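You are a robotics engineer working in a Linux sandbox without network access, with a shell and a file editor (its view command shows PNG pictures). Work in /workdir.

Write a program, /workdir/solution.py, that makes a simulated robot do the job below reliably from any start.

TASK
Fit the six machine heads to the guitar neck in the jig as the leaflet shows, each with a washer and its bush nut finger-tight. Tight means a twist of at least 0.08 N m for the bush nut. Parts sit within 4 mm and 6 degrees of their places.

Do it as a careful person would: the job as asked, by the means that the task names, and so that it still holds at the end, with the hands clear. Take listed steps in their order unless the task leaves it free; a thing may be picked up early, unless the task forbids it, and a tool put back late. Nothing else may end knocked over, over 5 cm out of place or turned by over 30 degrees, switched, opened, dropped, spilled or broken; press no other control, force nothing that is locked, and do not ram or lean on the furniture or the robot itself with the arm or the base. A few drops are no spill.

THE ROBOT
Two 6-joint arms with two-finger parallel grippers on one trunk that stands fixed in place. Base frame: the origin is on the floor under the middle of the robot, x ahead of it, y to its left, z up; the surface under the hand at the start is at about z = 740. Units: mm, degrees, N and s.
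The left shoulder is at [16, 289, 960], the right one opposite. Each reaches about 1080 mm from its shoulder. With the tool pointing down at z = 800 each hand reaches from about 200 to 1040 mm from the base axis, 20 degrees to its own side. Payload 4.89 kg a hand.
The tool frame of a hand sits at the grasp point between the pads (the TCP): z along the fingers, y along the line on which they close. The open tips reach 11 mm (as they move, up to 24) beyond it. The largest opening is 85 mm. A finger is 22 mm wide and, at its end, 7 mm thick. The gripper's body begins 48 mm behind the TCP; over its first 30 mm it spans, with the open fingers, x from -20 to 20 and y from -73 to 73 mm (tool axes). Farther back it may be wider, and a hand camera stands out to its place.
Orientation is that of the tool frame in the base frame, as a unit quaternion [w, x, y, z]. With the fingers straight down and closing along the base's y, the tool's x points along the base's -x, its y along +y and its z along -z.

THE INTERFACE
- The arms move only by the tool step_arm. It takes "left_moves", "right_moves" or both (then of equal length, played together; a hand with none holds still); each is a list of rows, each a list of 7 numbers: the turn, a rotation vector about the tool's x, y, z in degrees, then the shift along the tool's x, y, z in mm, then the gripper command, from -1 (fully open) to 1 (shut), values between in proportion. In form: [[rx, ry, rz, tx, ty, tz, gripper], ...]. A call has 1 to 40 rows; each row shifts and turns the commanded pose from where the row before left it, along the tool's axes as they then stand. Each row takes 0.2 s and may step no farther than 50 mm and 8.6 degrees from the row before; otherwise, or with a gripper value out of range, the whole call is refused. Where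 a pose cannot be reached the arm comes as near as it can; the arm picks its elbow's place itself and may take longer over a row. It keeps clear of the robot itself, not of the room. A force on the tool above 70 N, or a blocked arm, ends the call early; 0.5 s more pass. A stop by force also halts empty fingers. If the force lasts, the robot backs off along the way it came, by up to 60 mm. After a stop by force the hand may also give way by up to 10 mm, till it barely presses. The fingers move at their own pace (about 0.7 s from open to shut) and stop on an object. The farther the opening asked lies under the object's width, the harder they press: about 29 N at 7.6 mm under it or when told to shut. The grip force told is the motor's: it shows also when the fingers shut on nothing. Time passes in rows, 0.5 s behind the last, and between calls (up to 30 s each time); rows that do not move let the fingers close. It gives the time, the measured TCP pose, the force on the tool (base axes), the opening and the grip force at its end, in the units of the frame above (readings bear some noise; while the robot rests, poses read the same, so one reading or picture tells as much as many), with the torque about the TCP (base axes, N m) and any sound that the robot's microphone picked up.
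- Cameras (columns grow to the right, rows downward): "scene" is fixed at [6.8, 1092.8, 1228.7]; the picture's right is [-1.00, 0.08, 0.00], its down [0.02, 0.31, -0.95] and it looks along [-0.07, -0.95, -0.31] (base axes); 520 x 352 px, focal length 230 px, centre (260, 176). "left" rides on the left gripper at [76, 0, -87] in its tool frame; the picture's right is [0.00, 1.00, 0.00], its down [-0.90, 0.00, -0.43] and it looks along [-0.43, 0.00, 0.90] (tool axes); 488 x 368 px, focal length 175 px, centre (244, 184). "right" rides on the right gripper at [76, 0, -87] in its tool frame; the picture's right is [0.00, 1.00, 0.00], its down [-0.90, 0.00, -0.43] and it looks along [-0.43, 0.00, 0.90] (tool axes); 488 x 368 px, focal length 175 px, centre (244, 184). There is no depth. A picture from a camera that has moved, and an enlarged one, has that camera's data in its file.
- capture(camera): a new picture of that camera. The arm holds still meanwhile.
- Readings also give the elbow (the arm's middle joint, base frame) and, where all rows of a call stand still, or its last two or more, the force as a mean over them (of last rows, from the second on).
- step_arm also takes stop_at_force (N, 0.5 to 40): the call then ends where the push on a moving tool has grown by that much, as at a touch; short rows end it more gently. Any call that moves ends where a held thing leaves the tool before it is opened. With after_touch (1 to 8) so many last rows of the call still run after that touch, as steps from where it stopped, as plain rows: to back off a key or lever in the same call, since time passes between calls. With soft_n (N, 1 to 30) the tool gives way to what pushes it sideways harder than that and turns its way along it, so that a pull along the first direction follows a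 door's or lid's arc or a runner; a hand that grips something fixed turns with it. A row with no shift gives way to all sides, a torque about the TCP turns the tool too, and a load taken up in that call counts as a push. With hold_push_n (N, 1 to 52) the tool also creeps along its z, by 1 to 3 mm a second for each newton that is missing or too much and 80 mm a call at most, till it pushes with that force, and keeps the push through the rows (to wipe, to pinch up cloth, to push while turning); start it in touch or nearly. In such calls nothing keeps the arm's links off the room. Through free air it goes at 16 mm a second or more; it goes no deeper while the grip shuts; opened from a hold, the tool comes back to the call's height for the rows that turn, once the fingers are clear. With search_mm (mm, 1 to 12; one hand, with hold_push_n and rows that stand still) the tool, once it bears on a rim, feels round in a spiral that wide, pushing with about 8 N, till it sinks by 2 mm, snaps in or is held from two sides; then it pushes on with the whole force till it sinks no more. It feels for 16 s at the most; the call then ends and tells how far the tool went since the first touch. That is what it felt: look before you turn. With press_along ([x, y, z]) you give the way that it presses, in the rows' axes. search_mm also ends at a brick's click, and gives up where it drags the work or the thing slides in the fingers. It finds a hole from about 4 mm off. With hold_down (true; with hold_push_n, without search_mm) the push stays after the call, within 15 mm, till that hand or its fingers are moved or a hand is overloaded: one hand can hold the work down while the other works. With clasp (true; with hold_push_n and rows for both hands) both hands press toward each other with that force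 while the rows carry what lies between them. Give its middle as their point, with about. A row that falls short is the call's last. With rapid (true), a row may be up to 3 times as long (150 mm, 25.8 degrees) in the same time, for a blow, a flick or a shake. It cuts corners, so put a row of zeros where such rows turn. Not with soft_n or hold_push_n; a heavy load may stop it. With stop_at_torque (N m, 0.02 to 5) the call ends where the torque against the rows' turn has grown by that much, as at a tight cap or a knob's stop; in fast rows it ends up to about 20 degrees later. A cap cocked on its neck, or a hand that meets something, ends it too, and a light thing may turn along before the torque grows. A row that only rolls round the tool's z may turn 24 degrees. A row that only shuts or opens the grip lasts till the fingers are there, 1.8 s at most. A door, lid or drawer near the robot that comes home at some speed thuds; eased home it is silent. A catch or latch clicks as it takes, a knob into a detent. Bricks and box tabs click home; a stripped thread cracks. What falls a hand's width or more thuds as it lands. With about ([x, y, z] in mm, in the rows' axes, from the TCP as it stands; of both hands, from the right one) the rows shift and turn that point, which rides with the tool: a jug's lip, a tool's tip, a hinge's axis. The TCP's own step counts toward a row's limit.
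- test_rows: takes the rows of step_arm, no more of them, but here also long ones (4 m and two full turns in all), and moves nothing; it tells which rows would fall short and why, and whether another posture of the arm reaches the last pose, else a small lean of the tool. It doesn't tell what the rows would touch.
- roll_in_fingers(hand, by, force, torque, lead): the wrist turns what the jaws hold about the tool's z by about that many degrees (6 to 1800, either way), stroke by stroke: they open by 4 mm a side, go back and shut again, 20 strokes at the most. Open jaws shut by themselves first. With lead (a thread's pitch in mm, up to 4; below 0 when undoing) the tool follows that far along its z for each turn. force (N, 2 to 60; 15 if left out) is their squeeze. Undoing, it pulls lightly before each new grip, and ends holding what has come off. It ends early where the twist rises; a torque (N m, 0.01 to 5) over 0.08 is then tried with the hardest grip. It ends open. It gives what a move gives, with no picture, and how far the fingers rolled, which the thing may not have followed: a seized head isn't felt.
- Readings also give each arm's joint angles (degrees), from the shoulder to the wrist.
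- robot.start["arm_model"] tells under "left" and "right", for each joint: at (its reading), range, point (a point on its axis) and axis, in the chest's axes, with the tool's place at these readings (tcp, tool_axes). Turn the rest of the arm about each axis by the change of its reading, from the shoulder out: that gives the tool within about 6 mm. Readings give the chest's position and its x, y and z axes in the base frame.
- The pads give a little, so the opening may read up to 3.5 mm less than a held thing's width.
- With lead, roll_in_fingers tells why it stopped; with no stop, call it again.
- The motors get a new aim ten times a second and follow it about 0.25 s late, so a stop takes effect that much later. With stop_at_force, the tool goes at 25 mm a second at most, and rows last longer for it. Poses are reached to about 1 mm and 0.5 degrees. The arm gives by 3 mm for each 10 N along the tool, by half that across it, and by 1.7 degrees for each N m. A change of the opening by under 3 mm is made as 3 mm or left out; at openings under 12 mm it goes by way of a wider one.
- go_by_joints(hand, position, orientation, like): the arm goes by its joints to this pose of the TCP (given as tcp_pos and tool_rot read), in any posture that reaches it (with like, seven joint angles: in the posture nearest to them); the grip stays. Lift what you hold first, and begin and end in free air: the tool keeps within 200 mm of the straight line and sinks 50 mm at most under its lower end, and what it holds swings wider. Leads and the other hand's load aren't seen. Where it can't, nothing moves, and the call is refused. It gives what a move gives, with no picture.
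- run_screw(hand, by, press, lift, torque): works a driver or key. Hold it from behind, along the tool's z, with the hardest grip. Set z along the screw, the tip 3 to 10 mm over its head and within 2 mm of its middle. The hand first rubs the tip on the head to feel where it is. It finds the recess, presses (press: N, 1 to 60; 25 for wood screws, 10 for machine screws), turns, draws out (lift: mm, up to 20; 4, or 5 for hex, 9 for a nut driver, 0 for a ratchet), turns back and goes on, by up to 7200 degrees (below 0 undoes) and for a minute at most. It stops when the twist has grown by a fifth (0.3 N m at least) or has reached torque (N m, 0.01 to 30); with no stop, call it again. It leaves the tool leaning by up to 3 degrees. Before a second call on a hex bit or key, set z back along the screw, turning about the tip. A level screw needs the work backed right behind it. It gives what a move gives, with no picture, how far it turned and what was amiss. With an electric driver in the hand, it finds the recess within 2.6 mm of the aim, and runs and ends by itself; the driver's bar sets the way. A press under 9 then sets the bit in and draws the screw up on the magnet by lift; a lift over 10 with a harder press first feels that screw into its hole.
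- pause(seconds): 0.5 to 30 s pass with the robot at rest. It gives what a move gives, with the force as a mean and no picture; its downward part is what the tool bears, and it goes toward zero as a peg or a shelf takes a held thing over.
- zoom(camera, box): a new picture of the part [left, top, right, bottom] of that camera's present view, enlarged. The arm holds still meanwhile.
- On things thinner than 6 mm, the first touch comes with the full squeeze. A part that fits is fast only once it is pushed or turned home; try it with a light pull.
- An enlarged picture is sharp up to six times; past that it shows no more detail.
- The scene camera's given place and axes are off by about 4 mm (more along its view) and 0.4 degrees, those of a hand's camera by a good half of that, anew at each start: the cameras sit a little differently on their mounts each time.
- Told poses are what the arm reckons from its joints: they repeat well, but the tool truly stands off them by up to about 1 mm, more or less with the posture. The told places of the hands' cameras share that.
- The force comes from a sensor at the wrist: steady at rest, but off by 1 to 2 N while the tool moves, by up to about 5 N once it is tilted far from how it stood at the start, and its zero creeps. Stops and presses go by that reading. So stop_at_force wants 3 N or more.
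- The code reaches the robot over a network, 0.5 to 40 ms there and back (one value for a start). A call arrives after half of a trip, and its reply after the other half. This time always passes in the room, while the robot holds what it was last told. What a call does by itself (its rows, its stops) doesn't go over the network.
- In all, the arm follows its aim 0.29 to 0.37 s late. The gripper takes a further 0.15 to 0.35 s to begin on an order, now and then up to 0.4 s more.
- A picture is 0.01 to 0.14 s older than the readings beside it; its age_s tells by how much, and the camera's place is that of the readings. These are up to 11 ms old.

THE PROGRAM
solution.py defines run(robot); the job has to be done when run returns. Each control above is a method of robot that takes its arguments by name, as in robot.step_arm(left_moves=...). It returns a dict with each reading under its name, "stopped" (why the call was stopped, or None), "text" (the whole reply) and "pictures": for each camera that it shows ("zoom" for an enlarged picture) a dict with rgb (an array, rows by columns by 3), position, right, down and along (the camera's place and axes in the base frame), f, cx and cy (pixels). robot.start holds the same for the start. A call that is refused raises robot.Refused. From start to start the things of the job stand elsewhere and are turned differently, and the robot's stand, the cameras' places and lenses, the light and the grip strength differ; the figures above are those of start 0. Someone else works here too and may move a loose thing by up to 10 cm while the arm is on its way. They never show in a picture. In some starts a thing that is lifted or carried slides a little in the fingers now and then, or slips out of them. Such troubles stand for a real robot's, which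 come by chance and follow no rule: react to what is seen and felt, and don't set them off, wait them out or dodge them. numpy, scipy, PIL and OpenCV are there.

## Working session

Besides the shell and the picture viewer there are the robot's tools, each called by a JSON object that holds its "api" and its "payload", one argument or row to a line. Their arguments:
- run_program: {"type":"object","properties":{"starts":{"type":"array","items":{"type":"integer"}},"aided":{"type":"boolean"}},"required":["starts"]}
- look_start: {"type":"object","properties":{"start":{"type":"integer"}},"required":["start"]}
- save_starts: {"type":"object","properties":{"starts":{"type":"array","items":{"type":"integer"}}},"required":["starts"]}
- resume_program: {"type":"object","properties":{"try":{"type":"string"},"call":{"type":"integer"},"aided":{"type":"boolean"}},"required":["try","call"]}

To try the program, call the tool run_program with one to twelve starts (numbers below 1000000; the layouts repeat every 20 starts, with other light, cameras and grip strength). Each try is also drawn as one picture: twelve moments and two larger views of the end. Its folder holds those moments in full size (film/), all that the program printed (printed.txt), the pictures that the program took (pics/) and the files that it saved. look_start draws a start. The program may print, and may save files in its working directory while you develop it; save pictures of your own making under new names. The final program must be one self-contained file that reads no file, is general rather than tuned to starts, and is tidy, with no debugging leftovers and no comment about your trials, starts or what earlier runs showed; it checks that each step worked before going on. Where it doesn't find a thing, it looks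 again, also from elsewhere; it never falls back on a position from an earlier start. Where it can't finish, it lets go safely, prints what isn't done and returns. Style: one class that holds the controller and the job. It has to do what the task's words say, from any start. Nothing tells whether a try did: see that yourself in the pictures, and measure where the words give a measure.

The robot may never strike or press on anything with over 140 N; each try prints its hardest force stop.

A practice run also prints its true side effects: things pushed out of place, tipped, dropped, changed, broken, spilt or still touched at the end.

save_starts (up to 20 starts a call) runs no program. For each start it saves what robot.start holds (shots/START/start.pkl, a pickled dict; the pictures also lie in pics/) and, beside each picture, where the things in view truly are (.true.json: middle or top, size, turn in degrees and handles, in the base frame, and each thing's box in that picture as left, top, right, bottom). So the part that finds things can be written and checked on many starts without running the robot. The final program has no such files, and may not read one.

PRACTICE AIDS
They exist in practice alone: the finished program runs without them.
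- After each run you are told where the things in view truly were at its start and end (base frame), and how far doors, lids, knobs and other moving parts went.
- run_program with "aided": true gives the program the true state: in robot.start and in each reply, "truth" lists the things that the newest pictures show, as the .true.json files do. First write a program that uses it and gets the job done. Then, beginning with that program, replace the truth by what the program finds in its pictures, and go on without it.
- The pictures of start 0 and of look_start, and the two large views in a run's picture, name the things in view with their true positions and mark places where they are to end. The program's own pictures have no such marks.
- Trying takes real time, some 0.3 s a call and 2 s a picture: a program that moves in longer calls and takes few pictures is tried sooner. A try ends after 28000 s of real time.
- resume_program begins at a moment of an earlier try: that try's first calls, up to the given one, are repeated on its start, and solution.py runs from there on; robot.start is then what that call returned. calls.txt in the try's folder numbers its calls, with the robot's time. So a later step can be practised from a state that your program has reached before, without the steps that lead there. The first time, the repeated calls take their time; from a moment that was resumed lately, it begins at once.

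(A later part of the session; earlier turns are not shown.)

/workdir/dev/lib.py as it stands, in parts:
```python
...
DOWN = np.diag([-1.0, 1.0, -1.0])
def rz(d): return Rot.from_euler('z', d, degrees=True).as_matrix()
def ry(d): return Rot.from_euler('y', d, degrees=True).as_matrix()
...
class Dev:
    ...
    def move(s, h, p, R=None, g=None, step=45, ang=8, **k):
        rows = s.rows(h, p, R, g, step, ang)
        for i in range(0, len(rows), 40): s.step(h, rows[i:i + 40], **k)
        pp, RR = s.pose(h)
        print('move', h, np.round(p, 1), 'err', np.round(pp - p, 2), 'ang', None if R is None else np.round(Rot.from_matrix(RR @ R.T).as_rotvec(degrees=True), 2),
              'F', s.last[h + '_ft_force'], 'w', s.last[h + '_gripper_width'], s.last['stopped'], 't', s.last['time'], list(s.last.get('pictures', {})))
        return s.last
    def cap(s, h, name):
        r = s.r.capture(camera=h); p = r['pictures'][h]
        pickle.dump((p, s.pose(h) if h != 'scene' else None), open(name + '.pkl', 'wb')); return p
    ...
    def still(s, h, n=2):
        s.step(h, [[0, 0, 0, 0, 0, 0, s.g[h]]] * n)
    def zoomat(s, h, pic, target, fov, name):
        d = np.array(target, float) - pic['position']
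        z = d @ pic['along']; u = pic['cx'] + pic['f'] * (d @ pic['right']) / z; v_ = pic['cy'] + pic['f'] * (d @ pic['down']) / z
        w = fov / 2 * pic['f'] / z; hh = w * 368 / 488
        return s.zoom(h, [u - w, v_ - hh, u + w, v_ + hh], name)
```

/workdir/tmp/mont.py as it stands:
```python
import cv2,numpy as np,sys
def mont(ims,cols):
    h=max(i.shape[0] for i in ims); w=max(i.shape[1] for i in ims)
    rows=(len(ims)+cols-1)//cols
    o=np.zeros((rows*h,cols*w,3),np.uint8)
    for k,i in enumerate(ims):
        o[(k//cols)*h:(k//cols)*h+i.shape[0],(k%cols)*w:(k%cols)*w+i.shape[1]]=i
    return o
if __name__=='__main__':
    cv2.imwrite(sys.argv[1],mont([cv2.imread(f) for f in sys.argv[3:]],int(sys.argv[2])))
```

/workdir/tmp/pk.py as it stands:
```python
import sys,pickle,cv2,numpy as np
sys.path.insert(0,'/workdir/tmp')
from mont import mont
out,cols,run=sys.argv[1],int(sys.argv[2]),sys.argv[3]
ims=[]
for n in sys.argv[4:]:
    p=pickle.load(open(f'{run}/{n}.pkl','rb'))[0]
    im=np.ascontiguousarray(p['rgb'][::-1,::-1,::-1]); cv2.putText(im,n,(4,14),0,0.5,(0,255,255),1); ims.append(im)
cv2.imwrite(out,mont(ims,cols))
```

```bash
cd /workdir; cat runs/004_start0/printed.txt
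```

```text
move left [ 450  450 1003] err [-0.3 -1.   0.1] ang [-0.23 -0.11  0.  ] F [0.1, -0.1, 0.2] w 85.1 None t 2.2 []
move right [546  80 850] err [ 0.7 -0.8  0.6] ang [ 0.   -0.11  0.23] F [-0.2, 0.6, 0.1] w 85.1 None t 5.9 []
a [546.7  79.2 850.6] [ 0.   -0.11  0.23] [-0.2, 0.6, 0.1] [-0.09, -0.03, 0.0] 85.1 0.1 None 5.9
zero [545.9  79.5 849.2] [ 0.   -0.11  0.23] [0.8, 0.7, 0.5] [-0.09, 0.11, 0.0] 85.1 0.0 None 7.5
zero [545.9  79.5 849.2] [ 0.   -0.11  0.23] [0.8, 0.6, 0.3] [-0.09, 0.1, 0.0] 85.1 0.0 None 8.3
zero [545.8  79.5 849.2] [ 0.   -0.11  0.23] [0.9, 0.4, 0.4] [-0.07, 0.12, 0.0] 85.1 0.1 None 9.2
pause [545.8  79.5 849.2] [ 0.   -0.11  0.23] [0.7, 0.4, 0.6] [-0.06, 0.09, 0.0] 85.1 0.2 None 10.2
pause [545.8  79.5 849.2] [ 0.   -0.11  0.23] [0.9, 0.6, 0.4] [-0.08, 0.12, 0.0] 85.1 0.1 None 11.2
y+.2 [545.8  79.5 849.2] [ 0.   -0.11  0.23] [0.9, 0.4, 0.4] [-0.06, 0.12, 0.0] 85.1 0.0 None 12.0
y+.2 [546.   80.3 849.6] [ 0.   -0.11  0.23] [0.8, 0.2, 0.1] [-0.02, 0.1, 0.01] 85.1 0.0 None 12.8
y+.2 [546.   80.3 849.6] [ 0.   -0.11  0.23] [0.7, 0.1, -0.2] [-0.02, 0.09, 0.01] 85.1 0.1 None 13.6
y+.2 [546.   80.3 849.6] [ 0.   -0.11  0.23] [0.8, 0.2, 0.1] [-0.03, 0.09, 0.01] 85.1 0.1 None 14.4
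y+.2 [546.   80.3 849.6] [ 0.   -0.11  0.23] [0.6, 0.1, 0.2] [-0.02, 0.08, 0.0] 85.1 0.1 None 15.3
y+.2 [546.   80.3 849.6] [ 0.   -0.11  0.23] [0.7, 0.0, 0.0] [-0.01, 0.09, 0.01] 85.1 0.0 None 16.1
y-.2 [546.   80.3 849.6] [ 0.   -0.11  0.23] [0.8, 0.2, 0.2] [-0.03, 0.11, 0.01] 85.1 0.1 None 16.9
y-.2 [546.   80.3 849.6] [ 0.   -0.11  0.23] [0.6, 0.1, 0.2] [-0.02, 0.07, 0.0] 85.1 0.1 None 17.7
y-.2 [546.   80.3 849.6] [ 0.   -0.11  0.23] [0.5, 0.1, 0.1] [-0.02, 0.05, 0.01] 85.1 0.2 None 18.5
y-.2 [546.   80.3 849.6] [ 0.   -0.11  0.23] [0.5, 0.1, 0.2] [-0.02, 0.07, 0.0] 85.1 0.1 None 19.3
y-.2 [546.   80.3 849.6] [ 0.   -0.11  0.23] [0.5, 0.2, 0.1] [-0.04, 0.07, 0.0] 85.1 0.0 None 20.1
y-.2 [545.9  79.2 849.3] [ 0.   -0.11  0.23] [0.8, 0.8, 0.2] [-0.11, 0.1, -0.01] 85.1 0.0 None 20.9
x+1 [544.8  79.4 849.8] [ 0.   -0.11  0.23] [0.4, 0.9, 0.2] [-0.13, 0.06, 0.01] 85.1 0.0 None 21.8
x+1 [544.   79.7 849.5] [ 0.   -0.11  0.23] [0.8, 0.5, 0.8] [-0.08, 0.1, 0.01] 85.1 0.1 None 22.6
x+1 [542.9  79.6 849.5] [ 0.   -0.11  0.23] [0.7, 1.0, 0.5] [-0.14, 0.1, 0.0] 85.1 0.1 None 23.4
x+1 [541.9  79.7 849.6] [ 0.   -0.11  0.23] [1.0, 1.0, -0.3] [-0.14, 0.13, 0.0] 85.1 0.1 None 24.2
z+3 [541.8  79.8 846.7] [ 0.   -0.11  0.23] [0.4, 0.6, 0.3] [-0.08, 0.05, 0.0] 85.1 0.1 None 25.0
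z+3 [541.9  79.7 843.4] [ 0.   -0.11  0.23] [0.4, 0.3, 0.4] [-0.06, 0.04, 0.02] 85.1 0.0 None 25.8
z+3 [541.9  79.7 841.2] [ 0.   -0.11  0.23] [0.5, -0.2, 0.2] [0.01, 0.06, 0.02] 85.1 0.0 None 26.6
z+3 [541.9  79.5 837.8] [ 0.   -0.11  0.23] [0.2, 0.0, 0.1] [-0.01, 0.02, 0.01] 85.1 0.2 None 27.4
rz [542.   79.5 837.9] [ 0.   -0.11 -0.34] [0.5, -0.1, 0.4] [0.0, 0.07, 0.01] 85.1 0.0 None 28.2
rz [542.   79.5 837.9] [ 0.   -0.11 -0.92] [0.4, 0.4, 0.4] [-0.06, 0.05, 0.01] 85.1 0.0 None 29.1
rz [542.   79.5 837.9] [ 0.   -0.11 -0.8 ] [0.3, 0.4, 0.5] [-0.05, 0.03, 0.0] 85.1 0.0 None 29.9
rz [542.   79.5 837.9] [ 0.   -0.11 -1.26] [0.1, 1.0, 0.8] [-0.16, 0.02, 0.01] 85.1 0.1 None 30.7
move right [546  80 850] err [ 0.1  0.3 -0.3] ang [ 0.    0.   -0.11] F [0.1, 0.5, 0.1] w 85.1 None t 31.5 []
move right [546  80 850] err [-0.1 -0.7 -0.2] ang [ 0.    0.   -0.11] F [0.3, 0.5, -0.3] w 85.1 None t 32.3 []
move right [546  80 850] err [0.  0.4 0.6] ang [0.   0.   0.34] F [-0.1, 0.9, -0.1] w 85.1 None t 33.1 []
move right [546  80 850] err [ 0.   0.3 -0.3] ang [ 0.    0.   -0.11] F [0.3, 0.1, -0.4] w 85.1 None t 33.9 []
move right [566.  80. 800.] err [-0.1 -0.3 -0.4] ang [ 0.    0.   -0.23] F [-0.1, 0.7, 0.3] w 85.1 None t 35.0 []
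move right [586.  80. 860.] err [0.6 0.4 0.5] ang [-0.11  0.11  0.34] F [0.2, 0.6, -0.9] w 85.1 None t 37.0 []
move right [561. 106. 820.] err [ 0.3   0.12 -0.4 ] ang [ 0.   0.  -0.1] F [0.3, 0.0, 1.3] w 85.1 None t 40.3 []
move right [531. 106. 820.] err [-0.4  -0.18 -0.6 ] ang [-0.06 -0.1   0.25] F [-0.1, 0.4, 0.2] w 85.1 None t 43.7 []
move right [546  80 850] err [-0.3 -0.1  0. ] ang [ 0.23  0.46 -0.46] F [0.1, 1.1, -0.5] w 85.1 None t 48.6 []
move right [561.  54. 820.] err [ 0.5  -0.02  0.7 ] ang [-0.06 -0.1   0.16] F [0.3, 0.5, 0.6] w 85.1 None t 50.8 []
move right [531.  54. 820.] err [-0.4  -0.12  0.4 ] ang [-0.1  -0.06  0.16] F [0.2, 0.4, 0.4] w 85.1 None t 54.1 []
move right [ 546 -100  850] err [ 0.  -0.2 -0.2] ang [ 0.34  0.   -0.11] F [0.2, 0.7, -0.2] w 85.1 None t 58.8 []
move right [ 546 -100  790] err [-0.6  0.5  0. ] ang [-0.23  0.   -0.23] F [0.5, 0.5, 0.3] w 85.1 None t 59.8 []
g-1 [545.4 -99.6 790.1] [-0.23  0.   -0.23] [0.5, 0.7, 0.1] [-0.11, 0.06, 0.01] 85.1 0.1 None 61.2
touch [546.1 -99.7 763.3] [-0.11  0.   -0.23] [0.9, 0.8, 1.4] [-0.12, 0.05, -0.01] 85.1 0.3 stopped in row 16 (right hand): the force on the tool changed by as much as was asked; the commanded pose now lies on the row's line, as far along as the tool got 65.0
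rest [546.1 -99.6 763.3] [-0.23  0.   -0.23] [0.7, 0.8, 1.4] [-0.12, 0.05, -0.01] 85.1 0.2 None 66.2
up1 [ 546.1 -100.7  764.4] [-0.23  0.   -0.23] [-0.2, 0.6, 0.4] [-0.08, -0.04, 0.01] 85.1 0.0 None 67.6
move right [ 546 -100  790] err [-0.1 -0.1 -0.3] ang [-0.23  0.11  0.34] F [0.1, 0.5, 0.1] w 64.5 None t 69.0 []
g-0.5 [ 545.9 -100.   789.7] [-0.23  0.11  0.34] [0.2, 0.5, 0.1] [-0.07, 0.01, -0.02] 64.5 0.0 None 70.5
touch [546.4 -99.8 770.3] [-0.23  0.    0.34] [0.5, 0.2, 0.9] [-0.05, 0.05, 0.01] 64.5 0.1 stopped in row 12 (right hand): the force on the tool changed by as much as was asked; the commanded pose now lies on the row's line, as far along as the tool got 73.5
rest [546.4 -99.8 770.3] [-0.23  0.    0.34] [0.4, 0.3, 1.0] [-0.08, 0.06, 0.0] 64.0 0.1 None 74.7
up1 [546.5 -99.6 771.4] [-0.23  0.    0.34] [0.0, 0.5, -0.1] [-0.08, -0.01, 0.0] 64.5 0.1 None 76.1
move right [ 546 -100  790] err [-0.9  0.4 -0.5] ang [ 0.46  0.   -0.23] F [0.1, 0.4, 0.3] w 42.5 None t 77.5 []
g0 [545.1 -99.6 789.4] [ 0.46  0.   -0.23] [0.4, 0.5, 0.7] [-0.07, 0.05, -0.01] 42.5 0.1 None 78.9
touch [545.2 -99.3 774.7] [ 0.46  0.   -0.23] [0.2, 0.7, 1.6] [-0.1, 0.05, 0.0] 42.5 0.0 stopped in row 10 (right hand): the force on the tool changed by as much as was asked; the commanded pose now lies on the row's line, as far along as the tool got 81.4
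rest [545.2 -99.3 774.7] [ 0.46  0.   -0.23] [0.3, 0.8, 1.1] [-0.11, 0.06, 0.0] 42.5 0.1 None 82.6
up1 [ 545.1 -100.4  775.8] [ 0.46  0.   -0.23] [0.3, 0.6, 0.5] [-0.09, 0.05, -0.02] 42.5 0.0 None 84.0
move right [ 546 -100  790] err [ 0.6  0.7 -0.1] ang [-0.23  0.11  0.34] F [0.8, 0.8, -0.2] w 30.4 None t 85.5 []
g0.3 [546.6 -99.3 789.9] [-0.23  0.11  0.34] [0.7, 0.7, -0.1] [-0.09, 0.1, -0.01] 30.4 0.1 None 86.9
touch [546.6 -99.1 776. ] [-0.23  0.11  0.34] [0.1, 0.2, 0.8] [-0.02, -0.03, 0.0] 30.4 0.0 stopped in row 9 (right hand): the force on the tool changed by as much as was asked; the commanded pose now lies on the row's line, as far along as the tool got 89.3
rest [546.6 -99.  776. ] [-0.23  0.11  0.34] [-0.1, -0.1, 1.0] [0.02, -0.03, 0.01] 30.4 0.2 None 90.5
up1 [546.6 -99.  776.9] [-0.23  0.11  0.34] [0.2, 0.0, 0.5] [-0.01, 0.02, -0.01] 30.4 0.0 None 91.9
move right [ 546 -100  790] err [-0.8 -0.2 -0.4] ang [-0.23  0.11 -0.23] F [-0.1, -0.1, 0.1] w 21.1 None t 93.3 []
g0.5 [ 545.2 -100.2  789.6] [-0.23  0.11 -0.23] [-0.2, -0.1, 0.0] [0.02, -0.03, -0.03] 21.1 0.0 None 94.7
touch [ 546.  -100.4  776.5] [-0.23  0.11 -0.23] [0.0, 0.2, 0.2] [-0.03, -0.02, 0.0] 21.1 0.1 stopped in row 9 (right hand): the force on the tool changed by as much as was asked; the commanded pose now lies on the row's line, as far along as the tool got 97.1
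rest [ 546.  -100.4  776.5] [-0.23  0.11 -0.23] [-0.5, 0.3, 0.3] [-0.03, -0.08, 0.01] 21.1 0.0 None 98.3
up1 [ 545.9 -100.1  777.4] [-0.23  0.11 -0.23] [0.0, -0.1, -0.5] [0.01, -0.01, 0.0] 21.1 0.1 None 99.7
move right [ 546 -100  790] err [-0.2 -0.3 -0.4] ang [ 0.34  0.11 -0.23] F [0.2, 0.7, -0.8] w 15.2 None t 101.1 []
g0.65 [ 545.8 -100.3  789.6] [ 0.34  0.11 -0.23] [0.0, 0.5, -0.5] [-0.08, 0.0, -0.02] 15.2 0.1 None 102.5
touch [ 545.9 -100.2  776.7] [ 0.34  0.11 -0.23] [0.0, 0.8, 0.4] [-0.12, 0.0, 0.0] 15.2 0.1 stopped in row 9 (right hand): the force on the tool changed by as much as was asked; the commanded pose now lies on the row's line, as far along as the tool got 104.9
rest [ 545.9 -100.3  776.7] [ 0.34  0.11 -0.23] [-0.1, 0.9, 0.6] [-0.12, -0.01, 0.0] 15.2 0.1 None 106.1
up1 [ 545.7 -100.   777.8] [ 0.34  0.11 -0.23] [0.3, 0.5, -0.3] [-0.07, 0.05, 0.0] 15.2 0.1 None 107.5
move right [ 546 -100  790] err [ 0.  -0.3 -0.4] ang [-0.34 -0.46  0.46] F [0.3, 0.8, -0.4] w 10.3 None t 108.9 []
g0.75 [ 545.9 -100.3  789.6] [-0.34 -0.46  0.46] [0.1, 0.9, -0.1] [-0.13, 0.01, -0.02] 10.3 0.1 None 110.3
touch [ 546.2 -100.   776.6] [-0.34 -0.34  0.46] [-0.2, 0.4, 0.7] [-0.05, -0.03, 0.01] 10.3 0.1 stopped in row 9 (right hand): the force on the tool changed by as much as was asked; the commanded pose now lies on the row's line, as far along as the tool got 112.6
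rest [ 546.1 -100.1  776.6] [-0.34 -0.46  0.46] [-0.3, 0.4, 0.1] [-0.07, -0.04, 0.01] 10.3 0.1 None 113.9
up1 [ 546.2 -100.2  777.9] [-0.34 -0.46  0.46] [-0.4, 0.9, 0.3] [-0.14, -0.07, 0.0] 10.3 0.0 None 115.3
move right [ 546 -100  790] err [ 0.1  0.1 -0.6] ang [0.34 0.46 0.  ] F [-0.3, 0.2, -0.1] w 6.8 None t 116.8 []
g0.85 [546.1 -99.9 789.4] [0.34 0.46 0.  ] [-0.1, 0.2, -0.2] [-0.04, -0.02, -0.01] 6.8 0.0 None 118.2
touch [ 546.1 -100.2  776.7] [0.34 0.46 0.  ] [0.5, 0.7, 1.4] [-0.11, 0.05, 0.01] 6.8 0.1 stopped in row 9 (right hand): the force on the tool changed by as much as was asked; the commanded pose now lies on the row's line, as far along as the tool got 120.6
rest [ 546.1 -100.2  776.7] [0.34 0.46 0.  ] [0.5, 0.8, 0.9] [-0.12, 0.07, 0.01] 6.8 0.1 None 121.8
up1 [ 546.2 -100.   777.9] [0.34 0.46 0.  ] [0.6, 0.3, 0.9] [-0.06, 0.09, 0.0] 6.8 0.0 None 123.2
move right [ 546 -100  790] err [ 0.3  0.2 -0.5] ang [-0.23  0.    0.  ] F [0.7, 0.5, -0.4] w 0.0 None t 124.6 []
g1 [546.3 -99.8 789.5] [-0.23  0.    0.  ] [0.4, 0.7, -0.4] [-0.09, 0.06, -0.01] 0.0 23.2 None 126.0
touch [546.1 -99.7 776.3] [-0.23  0.    0.  ] [0.5, 0.7, 0.9] [-0.08, 0.04, 0.0] 0.0 23.1 stopped in row 9 (right hand): the force on the tool changed by as much as was asked; the commanded pose now lies on the row's line, as far along as the tool got 128.4
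rest [546.  -99.7 776.3] [-0.23  0.    0.  ] [0.6, 0.6, 0.9] [-0.08, 0.08, 0.0] 0.0 23.6 None 129.6
up1 [546.3 -99.7 777.6] [-0.23  0.    0.  ] [0.4, 0.6, 0.6] [-0.08, 0.04, 0.0] 0.0 23.1 None 131.0
time: 131.0
left_tcp_pos: [449.7, 449.4, 1002.9]
left_tool_rot: [0.0, 0.0, 1.0, 0.0]
left_ft_force: [0.4, 0.4, 0.7]
left_mean force: [0.4, 0.29, 0.67]
left_torque: [-0.03, 0.06, 0.01]
left_gripper_width: 85.1
left_gripper_force: 0.1
left_joint angles: [-24.4, -14.1, 0.0, 123.1, 108.9, 90.0, -24.3]
left_elbow: [-31.9, 370.9, 1371.9]
right_tcp_pos: [546.3, -99.7, 777.6]
right_tool_rot: [0.0, 0.0, 1.0, -0.002]
right_ft_force: [0.4, 0.6, 0.6]
right_mean force: [0.48, 0.57, 0.69]
right_torque: [-0.08, 0.04, 0.0]
right_gripper_width: 0.0
right_gripper_force: 23.1
right_joint angles: [20.1, 31.2, 0.0, 109.7, 140.8, 90.1, 20.1]
right_elbow: [264.0, -338.0, 1324.0]
right joints allow a turn about the tool's z of: [150.0, -190.0]
chest position: [-0.1, 0.1, 960.0]
chest axes: [[1.0, 0.0, 0.0], [0.0, 1.0, 0.0], [0.0, 0.0, 1.0]]
move right [ 546 -100  850] err [-1.1 -0.2 -0.6] ang [ 0.   -0.34  0.  ] F [-0.1, 0.5, -0.7] w 0.0 None t 132.0 []
```

```bash
cd /workdir; python3 tmp/pk.py tmp/a.png 4 runs/004_start0 cal0 cal1 cal2 cal3 cal4 cal5 fing-1_w fing0_w fing0.5_w fing0.75_w fing0.3 fing0.5 fing0.65 fing0.75 fing0.85 fing1
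```

```text
(no output)
```

View /workdir/tmp/a.png

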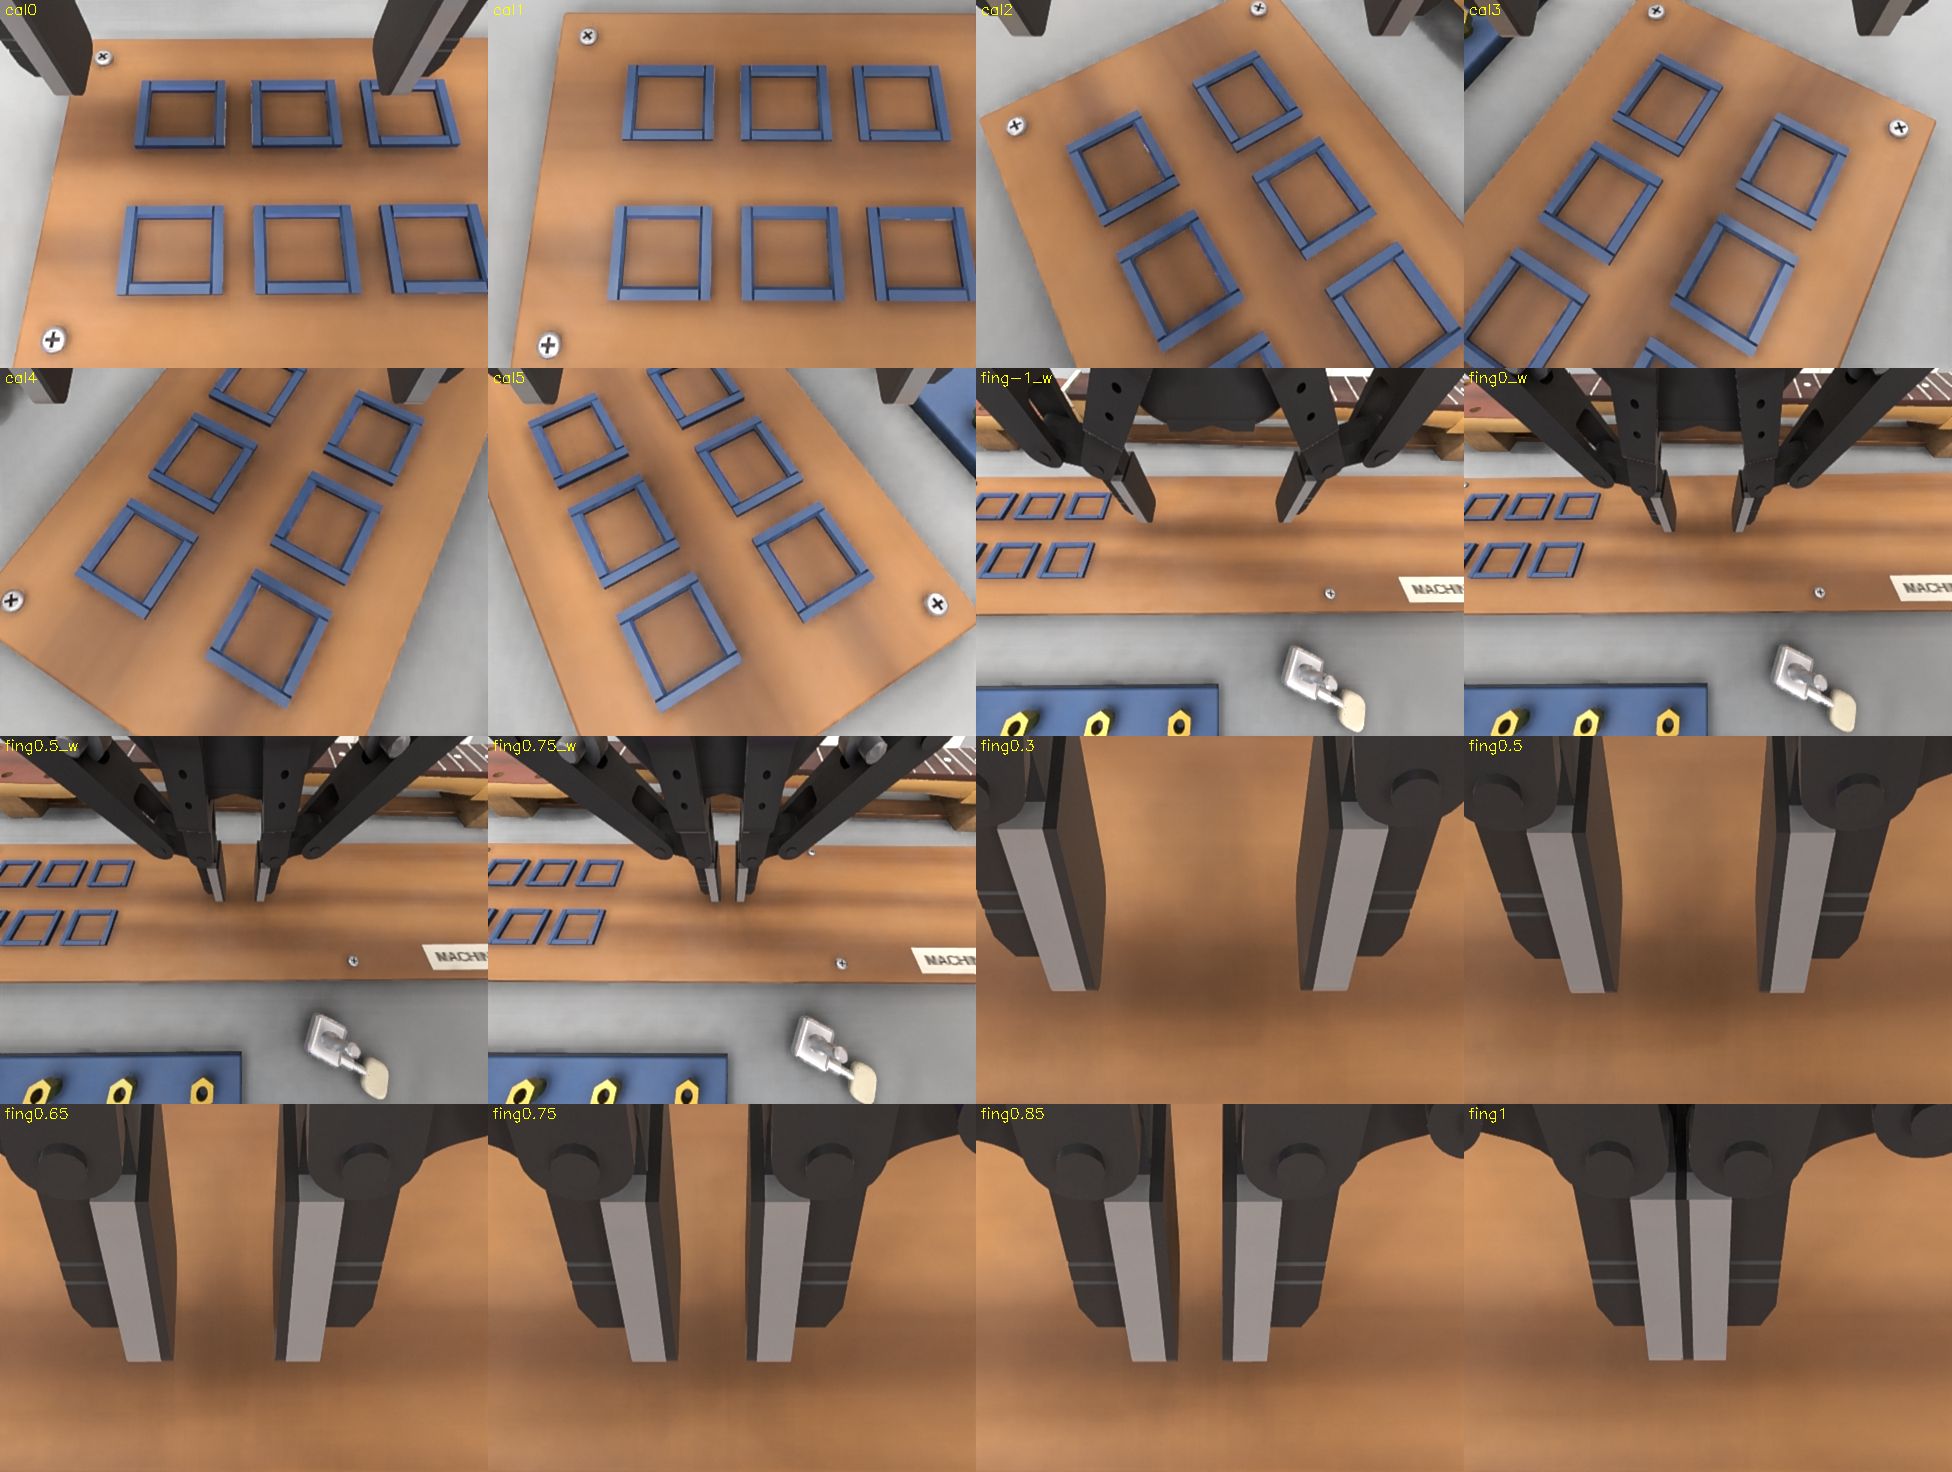

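```bash
cd /workdir; python3 -c "
import pickle,numpy as np
from scipy.spatial.transform import Rotation as Rot
np.set_printoptions(precision=3,suppress=True,linewidth=200)
for s in range(0,20,2):
    d=pickle.load(open(f'shots/{s}/start.pkl','rb'))
    for h in ('left','right'):
        q=d[h+'_tool_rot'];R=Rot.from_quat([q[1],q[2],q[3],q[0]]).as_matrix();p=d['pictures'][h]
        print(s,h,R.T@(p['position']-d[h+'_tcp_pos']),R.T@p['along'],R.T@p['right'],p['f'],p['cx'],p['cy'],p['rgb'].shape)
import glob
for f in sorted(glob.glob('runs/004_start0/cal*.pkl')):
    p,(t,R)=pickle.load(open(f,'rb'))
    print(f,R.T@(p['position']-t),R.T@p['along'],R.T@p['right'],p['f'],p['cx'],p['cy'])
"; cat runs/004_start0/pics/*zoom.json | head -c 900; ls runs/004_start0/pics | head
```

```text
0 left [ 75.4   0.4 -86.4] [-0.43   0.     0.903] [0.001 1.    0.   ] 175.1 244.0 184.0 (368, 488, 3)
0 right [ 75.227   0.33  -85.951] [-0.429  0.     0.903] [-0.     1.    -0.001] 175.1 244.0 184.0 (368, 488, 3)
2 left [ 75.8   0.3 -86.3] [-0.43  -0.     0.903] [0.002 1.    0.001] 175.1 244.0 184.0 (368, 488, 3)
2 right [ 76.    0.3 -86.1] [-0.43   0.     0.903] [0.001 1.    0.   ] 175.1 244.0 184.0 (368, 488, 3)
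4 left [ 76.573   0.227 -86.248] [-0.432  0.001  0.902] [-0.002  1.    -0.002] 175.1 244.0 184.0 (368, 488, 3)
4 right [ 76.      0.048 -86.4  ] [-0.431  0.     0.902] [-0.  1. -0.] 175.1 244.0 184.0 (368, 488, 3)
6 left [ 75.8     0.152 -86.4  ] [-0.429 -0.001  0.903] [-0.001  1.     0.   ] 175.1 244.0 184.0 (368, 488, 3)
6 right [ 75.9   0.1 -86.1] [-0.429  0.001  0.903] [-0.     1.    -0.001] 175.1 244.0 184.0 (368, 488, 3)
8 left [ 75.627  -0.2   -86.651] [-0.431 -0.001  0.902] [-0.001  1.     0.001] 175.1 244.0 184.0 (368, 488, 3)
8 right [ 75.4  -0.5 -86.2] [-0.431 -0.001  0.902] [-0.001  1.     0.001] 175.1 244.0 184.0 (368, 488, 3)
10 left [ 75.9   0.1 -86.4] [-0.432  0.001  0.902] [-0.001  1.    -0.002] 175.1 244.0 184.0 (368, 488, 3)
10 right [ 76.1  -0.1 -86.4] [-0.432  0.001  0.902] [-0.001  1.    -0.001] 175.1 244.0 184.0 (368, 488, 3)
12 left [ 75.8     0.178 -86.6  ] [-0.43  -0.001  0.903] [-0.001  1.     0.001] 175.1 244.0 184.0 (368, 488, 3)
12 right [ 75.372   0.5   -86.049] [-0.431 -0.001  0.902] [0.    1.    0.001] 175.1 244.0 184.0 (368, 488, 3)
14 left [ 75.1   0.  -86.5] [-0.429  0.     0.903] [0. 1. 0.] 175.1 244.0 184.0 (368, 488, 3)
14 right [ 75.3   0.  -86.1] [-0.43   0.001  0.903] [-0.     1.    -0.001] 175.1 244.0 184.0 (368, 488, 3)
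16 left [ 76.1   0.  -86.7] [-0.431  0.003  0.902] [ 0.002  1.    -0.002] 175.1 244.0 184.0 (368, 488, 3)
16 right [ 75.673   0.1   -86.349] [-0.432  0.002  0.902] [ 0.     1.    -0.002] 175.1 244.0 184.0 (368, 488, 3)
18 left [ 75.5    -0.173 -86.6  ] [-0.431  0.002  0.902] [ 0.001  1.    -0.001] 175.1 244.0 184.0 (368, 488, 3)
18 right [ 75.873  -0.248 -86.148] [-0.432  0.001  0.902] [ 0.001  1.    -0.001] 175.1 244.0 184.0 (368, 488, 3)
runs/004_start0/cal0.pkl [ 75.401   0.198 -86.   ] [-0.431  0.     0.903] [0.002 1.    0.001] 410.4 245.2 203.9
runs/004_start0/cal0_w.pkl [ 75.401   0.198 -85.9  ] [-0.431  0.     0.903] [0.002 1.    0.001] 175.1 244.0 184.0
runs/004_start0/cal1.pkl [ 75.2     0.179 -85.9  ] [-0.43   0.     0.903] [0.001 1.    0.   ] 541.5 245.5 334.0
runs/004_start0/cal1_w.pkl [ 75.2     0.179 -85.9  ] [-0.43   0.     0.903] [0.001 1.    0.   ] 175.1 244.0 184.0
runs/004_start0/cal2.pkl [ 75.329  -0.062 -86.3  ] [-0.429  0.001  0.903] [ 0.001  1.    -0.001] 452.1 245.3 256.3
runs/004_start0/cal2_w.pkl [ 75.329  -0.062 -86.2  ] [-0.429  0.001  0.903] [ 0.001  1.    -0.001] 175.1 244.0 184.0
runs/004_start0/cal3.pkl [ 75.27   -0.262 -86.469] [-0.431  0.001  0.903] [ 0.002  1.    -0.001] 452.1 245.3 256.3
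runs/004_start0/cal3_w.pkl [ 75.27   -0.262 -86.469] [-0.431  0.001  0.903] [ 0.002  1.    -0.001] 175.1 244.0 184.0
runs/004_start0/cal4.pkl [ 75.802   0.005 -86.039] [-0.429  0.     0.903] [0.002 1.    0.001] 453.8 246.6 256.6
runs/004_start0/cal4_w.pkl [ 75.802   0.005 -86.039] [-0.429  0.     0.903] [0.002 1.    0.001] 175.1 244.0 184.0
runs/004_start0/cal5.pkl [ 76.344   0.091 -85.844] [-0.432 -0.     0.902] [0.001 1.    0.001] 452.1 245.3 256.3
runs/004_start0/cal5_w.pkl [ 76.344   0.091 -85.844] [-0.432 -0.     0.902] [0.001 1.    0.001] 175.1 244.0 184.0
{"position": [490.2, 80.1, 885.5], "right": [0.0016, 1.0, -0.0009], "down": [0.9025, -0.001, 0.4308], "along": [0.4308, -0.0015, -0.9025], "f": 410.4, "cx": 245.2, "cy": 203.9, "age_s": 0.027}{"position": [511.4, 80.2, 946.4], "right": [-0.0068, 1.0, -0.0022], "down": [0.903, 0.0072, 0.4297], "along": [0.4297, 0.001, -0.903], "f": 541.5, "cx": 245.5, "cy": 334.0, "age_s": 0.05}{"position": [523.4, 40.9, 905.9], "right": [-0.8643, 0.5029, 0.0006], "down": [0.4545, 0.7806, 0.4291], "along": [0.2153, 0.3711, -0.9032], "f": 452.1, "cx": 245.3, "cy": 256.3, "age_s": 0.04}{"position": [568.7, 41.0, 906.2], "right": [-0.863, -0.5052, -0.0001], "down": [-0.4563, 0.7795, 0.429], "along": [-0.2166, 0.3703, -0.9033], "f": 452.1, "cx": 245.3, "cy": 256.3, "age_s": 0.029}{"position": [523.3, 120.2, 906.1], "right": [0.8629, 0.5053, -0.0004], "down": [0.4555, -0.7776, 0.4334], "along": [0.2187, -0.374000_left.json
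000_left.png
000_right.json
000_right.png
000_scene.json
000_scene.png
044_right.json
044_right.png
045_zoom.json
045_zoom.png
```

```bash
cd /workdir; cat > dev/vis.py <<'E'
import numpy as np, cv2, pickle
from scipy.spatial.transform import Rotation as Rot
from scipy.optimize import least_squares
np.set_printoptions(precision=3,suppress=True,linewidth=200)
class View:
    def __init__(s, p, cal=np.zeros(6)):
        s.p=p; s.rgb=p['rgb']; s.f=p['f']; s.c=np.array([p['cx'],p['cy']])
        U,_,Vt=np.linalg.svd(np.column_stack([p['right'],p['down'],p['along']])); s.R0=U@Vt; s.t0=np.array(p['position'],float)
        s.set(cal)
    def set(s,cal):
        s.t=s.t0+s.R0@cal[:3]; s.R=s.R0@Rot.from_rotvec(cal[3:6],degrees=True).as_matrix(); return s
    def project(s,P):
        q=(np.asarray(P,float)-s.t)@s.R
        return s.f*q[...,:2]/q[...,2:]+s.c-0.5
    def rays(s,uv):
        q=(np.asarray(uv,float)+0.5-s.c)/s.f
        return np.concatenate([q,np.ones(q.shape[:-1]+(1,))],-1)@s.R.T
    def at(s,uv,z):
        d=s.rays(uv); return s.t[:2]+d[...,:2]*(z-s.t[2])/d[...,2:]
    def ortho(s,c,z,half,res,yaw=0):
        g0=np.arange(-half[0],half[0],res); g1=np.arange(-half[1],half[1],res)
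        X,Y=np.meshgrid(g0,g1,indexing='ij'); a=np.radians(yaw)
        P=np.stack([c[0]+X*np.cos(a)-Y*np.sin(a),c[1]+X*np.sin(a)+Y*np.cos(a),np.full_like(X,z)],-1)
        uv=s.project(P).astype(np.float32)
        return cv2.remap(s.rgb,uv[...,0],uv[...,1],cv2.INTER_CUBIC)
def load(f,cal=np.zeros(6)):
    p,t=pickle.load(open(f,'rb')); v=View(p,cal); v.tool=t; return v
def contour(F):
    """sub-pixel zero crossings"""
    a,b=F[:,:-1],F[:,1:]; r,c=np.nonzero((a>0)!=(b>0)); P=np.column_stack([c+a[r,c]/(a[r,c]-b[r,c]),r])
    a,b=F[:-1],F[1:]; r,c=np.nonzero((a>0)!=(b>0)); Q=np.column_stack([c,r+a[r,c]/(a[r,c]-b[r,c])])
    return np.vstack([P,Q])
def gridimg(v,c,z,half,res,yaw=0,step=5):
    o=np.ascontiguousarray(v.ortho(c,z,half,res,yaw)[...,::-1]); g=o.copy()
    for x in np.arange(-200,200,step):
        r=int(round((x+half[0])/res)); cc=int(round((x+half[1])/res))
        col=(0,255,255) if x%(2*step)==0 else (0,160,0)
        if 0<=r<o.shape[0]: cv2.line(g,(0,r),(o.shape[1],r),col,1); 
        if 0<=cc<o.shape[1]: cv2.line(g,(cc,0),(cc,o.shape[0]),col,1)
    o=cv2.addWeighted(o,0.7,g,0.3,0)
    for x in np.arange(-200,200,2*step):
        r=int(round((x+half[0])/res)); cc=int(round((x+half[1])/res))
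        if 0<=r<o.shape[0]: cv2.putText(o,str(x),(0,r),0,0.4,(0,255,255),1)
        if 0<=cc<o.shape[1]: cv2.putText(o,str(x),(cc,10),0,0.4,(0,255,255),1)
    return o
E
cat > tmp/t1.py <<'E'
import sys; sys.path.insert(0,'dev')
from vis import *
v=load('runs/004_start0/cal1.pkl')
cv2.imwrite('tmp/a.png',gridimg(v,[546,70],755,(60,75),0.125))
E
python3 tmp/t1.py
```

```text
(no output)
```

View /workdir/tmp/a.png

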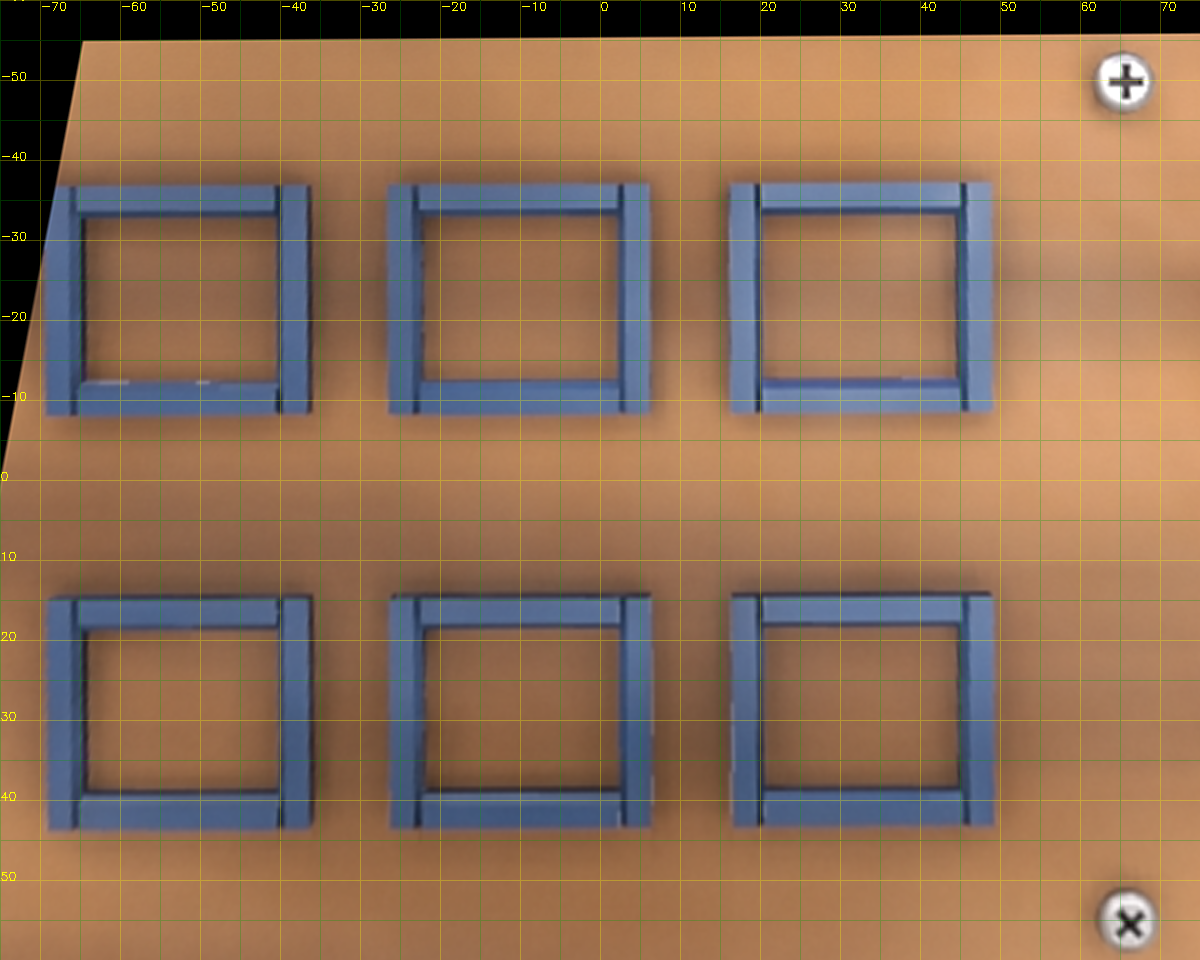

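```bash
cd /workdir; cat > tmp/t2.py <<'E'
import sys; sys.path.insert(0,'dev')
from vis import *
def blue(rgb):
    a=cv2.GaussianBlur(rgb.astype(np.float32),(0,0),0.7)
    return (a[...,2]-a[...,0])/(a[...,2]+a[...,0]+20)
def box(p,hx,hy):
    return np.maximum(np.abs(p[...,0])-hx,np.abs(p[...,1])-hy)
def sdf(v,uv,J,M):
    pitch,row,ox,oy,ix,iy,h,ch=M
    a=np.radians(J[2]); Rm=np.array([[np.cos(a),-np.sin(a)],[np.sin(a),np.cos(a)]])
    out=[]
    for z,e in ((0,0),(h-ch,0),(h,ch)):
        p=(v.at(uv,J[3]+z)-J[:2])@Rm
        p=np.column_stack([np.abs(p[:,0])-row,p[:,1]-pitch*np.clip(np.round(p[:,1]/pitch),-1,1)])
        out.append(np.maximum(box(p,ox,oy),-box(p,ix+e,iy+e)))
    return np.min(out,0)
def run(views,J0,M0,freeM=True,tool=False,cal0=np.zeros(6),fixz=True):
    pts=[]
    for v in views:
        if tool:
            t,R=v.tool; v.t0=t+R@np.array([75.8,0,-86.3])
        uv=contour(blue(v.rgb)-0.0); v.set(cal0)
        d=np.abs(v.at(uv,J0[3]+1.5)-J0[:2]); uv=uv[(d[:,0]<48)&(d[:,1]<68)]
        pts.append(uv[::2])
    def res(x,free):
        cal=x[:6]; J=x[6:10].copy(); M=x[10:] if free else M0
        r=np.concatenate([sdf(v.set(cal),uv,J,M) for v,uv in zip(views,pts)])
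        return np.r_[r,(x[10:]-M0)*0.1,(J[3]-J0[3])*(100 if fixz else 0),cal[:3]*0.1,cal[3:]]
    x=np.r_[cal0,J0,M0]
    for sc,free in ((3,False),(1,False),(0.3,freeM),(0.1,freeM)):
        o=least_squares(res,x,args=(free,),loss='soft_l1' if sc>0.5 else 'cauchy',f_scale=sc,max_nfev=40); x=o.x
    print('cal',x[:6],'J',x[6:10],'M',x[10:],'med',np.median(np.abs(o.fun)))
    for v,uv in zip(views,pts):
        v.set(x[:6]); f=lambda j:sdf(v,uv,np.r_[j[:3],x[9]+j[3]],x[10:])
        o=least_squares(f,np.r_[x[6:9],0],loss='cauchy',f_scale=0.1); print('   per view',o.x-np.r_[x[6:9],0],np.median(np.abs(o.fun)))
    return x
if __name__=='__main__':
    M0=np.array([42,25.5,14.2,16.2,10.3,12.3,3,1.])
    for tool in (False,True):
        views=[load(f'runs/004_start0/cal{i}.pkl') for i in range(6)]
        x=run(views,np.array([548,63,0,752.]),M0,tool=tool)
    views=[load(f'runs/003_start0/nest_{i}.pkl') for i in ('top','a','b')]+[load('runs/002_start0/nestsz.pkl')]
    run(views,np.array([548,63,0,752.]),x[10:],freeM=False)
    run(views,np.array([548,63,0,752.]),x[10:],freeM=True,fixz=False)
E
time python3 tmp/t2.py
```

```text
cal [ -2.474 -36.896  72.342  -0.037  -0.263   0.417] J [547.249  56.526  -0.233 670.352] M [43.28  26.174 14.456 16.504 10.481 12.453  1.968  1.279] med 0.07246350549767211
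   per view [-0.007 -0.013  0.017 -0.086] 0.08468693874086242
   per view [ 0.1   -0.058 -0.005 -0.428] 0.05418374864272124
   per view [-0.035 -0.006  0.005  0.184] 0.046217004976780274
   per view [ 0.02  -0.002  0.013  0.257] 0.05703343009404538
   per view [-0.045 -0.084 -0.001 -0.191] 0.04868498715502945
   per view [ 0.137 -0.017 -0.023 -0.044] 0.05687491505410236
cal [-3.139 -2.057 -0.323 -0.102  0.003  0.01 ] J [547.337  56.403   0.249 752.   ] M [43.218 26.133 14.463 16.468 10.412 12.46   1.272  1.913] med 0.08351877120220585
   per view [-0.134  0.021  0.008  0.101] 0.08534433748500536
   per view [-0.01  -0.001 -0.007 -0.101] 0.05527947657762766
   per view [ 0.062  0.038 -0.009  0.054] 0.04723634091318729
   per view [ 0.022 -0.052  0.016  0.006] 0.05662592860856375
   per view [ 0.027  0.051 -0.005 -0.016] 0.051176201654106634
   per view [-0.394 -0.273 -0.048  0.39 ] 0.07192997756207298
cal [ 1.131 -1.381  6.37  -0.112  0.11  -0.262] J [547.982  61.334   0.538 753.309] M [43.218 26.133 14.463 16.468 10.412 12.46   1.272  1.913] med 0.21330170626530354
   per view [-0.024 -0.082 -0.029 -0.035] 0.0587313576970967
   per view [-0.728  0.161  0.27   0.674] 0.7118524349290247
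   per view [ 0.009 -0.014  0.003 -0.011] 0.3641832377656016
   per view [ 0.132  0.149 -0.016 -0.325] 0.12380405565801844
cal [ 2.366 -0.025  6.924  0.011 -0.033 -0.006] J [548.887  62.038   0.224 754.962] M [42.826 25.983 14.286 15.862 10.491 12.817  0.984  2.903] med 0.13378379011609276
   per view [-0.001 -0.003 -0.001 -0.011] 0.06550387306275951
   per view [-0.59   0.115  0.088  0.439] 0.1530332558713532
   per view [ 0.01  -0.037 -0.046 -0.029] 0.1490915048250976
   per view [ 0.059 -0.026 -0.    -0.356] 0.11779268044800872
real	0m12.364s
user	0m23.812s
sys	0m0.096s
```

```bash
cd /workdir; cat > dev/e4.py <<'E'
def run(robot):
    d = Dev(robot); h='right'
    d.move('left', [450, 450, 1003], DOWN)
    C=np.array([547,58,753.])
    d.move(h, [546, 60, 900], DOWN)
    k=0
    for yaw,off,z,tilt in [(0,(76,0),810,0),(0,(76,0),860,0),(0,(76,0),950,0),(0,(20,0),820,0),(0,(130,0),850,0),(0,(60,80),830,0),(0,(60,-80),830,0),(0,(0,0),850,20),(0,(-30,0),850,35),
                      (45,(76,0),820,0),(90,(76,0),820,0),(90,(20,0),820,0),(135,(76,0),820,0),(180,(76,0),820,0),(180,(20,0),820,0),(180,(76,0),900,0),(90,(76,0),880,0),(0,(76,0),820,0),(-45,(76,0),820,0),(-90,(76,0),820,0),(-90,(20,0),820,0),(-125,(76,0),820,0)]:
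        R=rz(yaw)@ry(-tilt)@DOWN
        p=np.array([C[0],C[1],z])+rz(yaw)@[off[0],off[1],0]
        d.move(h,p,R); d.still(h)
        pic=d.cap(h,'cal%d_w'%k); d.zoomat(h,pic,C,190,'cal%d'%k); k+=1
        pickle.dump({a:b for a,b in d.last.items() if a!='pictures'},open('st%d.pkl'%(k-1),'wb'))
    d.move(h,[546,-100,850],DOWN)
E
cat dev/lib.py dev/e4.py > solution.py
```

```text
(no output)
```

{"api": "run_program", "payload": {
  "starts": [0],
  "aided": true
}}

```text
start 0: the program crashed; ended at 16 s after 22 calls; force stops 0; side effects: none; picture: runs/005_start0/film.png
truly, at the start (base frame, mm): guitar neck middle [692.0, -105.0, 779.0], turned -92.0 degrees; machine head middle [386.0, -199.0, 759.0], turned 177.0 degrees; washer middle [392.0, 129.0, 757.0], turned -90.0 degrees; machine head middle [440.0, -165.0, 759.0], turned 153.0 degrees; washer middle [392.0, 87.0, 757.0], turned -90.0 degrees; machine head middle [397.0, -285.0, 759.0], turned -164.0 degrees; washer middle [392.0, 45.0, 757.0], turned -90.0 degrees; machine head middle [409.0, -471.0, 759.0], turned -40.0 degrees; washer middle [392.0, 3.0, 757.0], turned -90.0 degrees; machine head middle [415.0, -347.0, 759.0], turned 95.0 degrees; washer middle [392.0, -39.0, 757.0], turned -90.0 degrees; machine head middle [434.0, -399.0, 759.0], turned 82.0 degrees; washer middle [392.0, -81.0, 757.0], turned -90.0 degrees; bush nut middle [426.0, 129.0, 753.0], turned -90.0 degrees; bush nut middle [426.0, 87.0, 753.0], turned -90.0 degrees; bush nut middle [426.0, 45.0, 753.0], turned -90.0 degrees
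truly, at the end (base frame, mm): guitar neck middle [692.0, -105.0, 779.0], turned -92.0 degrees; machine head middle [386.0, -199.0, 759.0], turned 177.0 degrees; washer middle [392.0, 129.0, 757.0], turned -90.0 degrees; machine head middle [440.0, -165.0, 759.0], turned 153.0 degrees; washer middle [392.0, 87.0, 757.0], turned -90.0 degrees; machine head middle [397.0, -285.0, 759.0], turned -164.0 degrees; washer middle [392.0, 45.0, 757.0], turned -90.0 degrees; washer middle [392.0, 3.0, 757.0], turned -90.0 degrees; washer middle [392.0, -39.0, 757.0], turned -90.0 degrees; washer middle [392.0, -81.0, 757.0], turned -90.0 degrees; bush nut middle [426.0, 129.0, 753.0], turned -90.0 degrees; bush nut middle [426.0, 87.0, 753.0], turned -90.0 degrees; bush nut middle [426.0, 45.0, 753.0], turned -90.0 degrees; bush nut middle [426.0, 3.0, 753.0], turned -90.0 degrees; bush nut middle [426.0, -39.0, 753.0], turned -90.0 degrees; bush nut middle [426.0, -81.0, 753.0], turned -90.0 degrees
move left [ 450  450 1003] err [-0.3 -1.   0.1] ang [-0.23 -0.11  0.  ] F [0.1, -0.1, 0.2] w 85.1 None t 2.2 []
move right [546  60 900] err [-0.3  0.1 -1.2] ang [-0.23  0.    0.23] F [0.3, 0.7, -0.1] w 85.1 None t 5.0 []
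move right [623.  58. 810.] err [ 0.4 -0.5  0.9] ang [ 0.    0.11 -0.34] F [-0.2, 0.3, 0.6] w 85.1 None t 6.2 []
move right [623.  58. 860.] err [-0.5  0.1 -0.7] ang [0.11 0.   0.11] F [0.5, 0.9, -0.7] w 85.1 None t 8.3 []
move right [623.  58. 950.] err [ 0.5 -0.2 -0.3] ang [0.11 0.   0.11] F [0.6, 0.8, -0.6] w 85.1 None t 10.6 []
move right [567.  58. 820.] err [-1.  -0.3  0.1] ang [0.   0.   0.11] F [0.7, 0.4, 0.1] w 85.1 None t 13.1 []
move right [677.  58. 850.] err [-0.3 -0.2  0.6] ang [-0.34  0.23 -0.34] F [0.6, 0.5, 0.2] w 85.1 None t 15.4 []
Traceback (most recent call last):
  File "solution.py", line 76, in run
    pic=d.cap(h,'cal%d_w'%k); d.zoomat(h,pic,C,190,'cal%d'%k); k+=1
                              ~~~~~~~~^^^^^^^^^^^^^^^^^^^^^^^
  File "solution.py", line 64, in zoomat
    return s.zoom(h, [u - w, v_ - hh, u + w, v_ + hh], name)
           ~~~~~~^^^^^^^^^^^^^^^^^^^^^^^^^^^^^^^^^^^^^^^^^^^
  File "solution.py", line 42, in zoom
    r = s.r.zoom(camera=h, box=[int(b) for b in box]); p = r['pictures']['zoom']
Refused: -61 is not a number from 0 to 368
```

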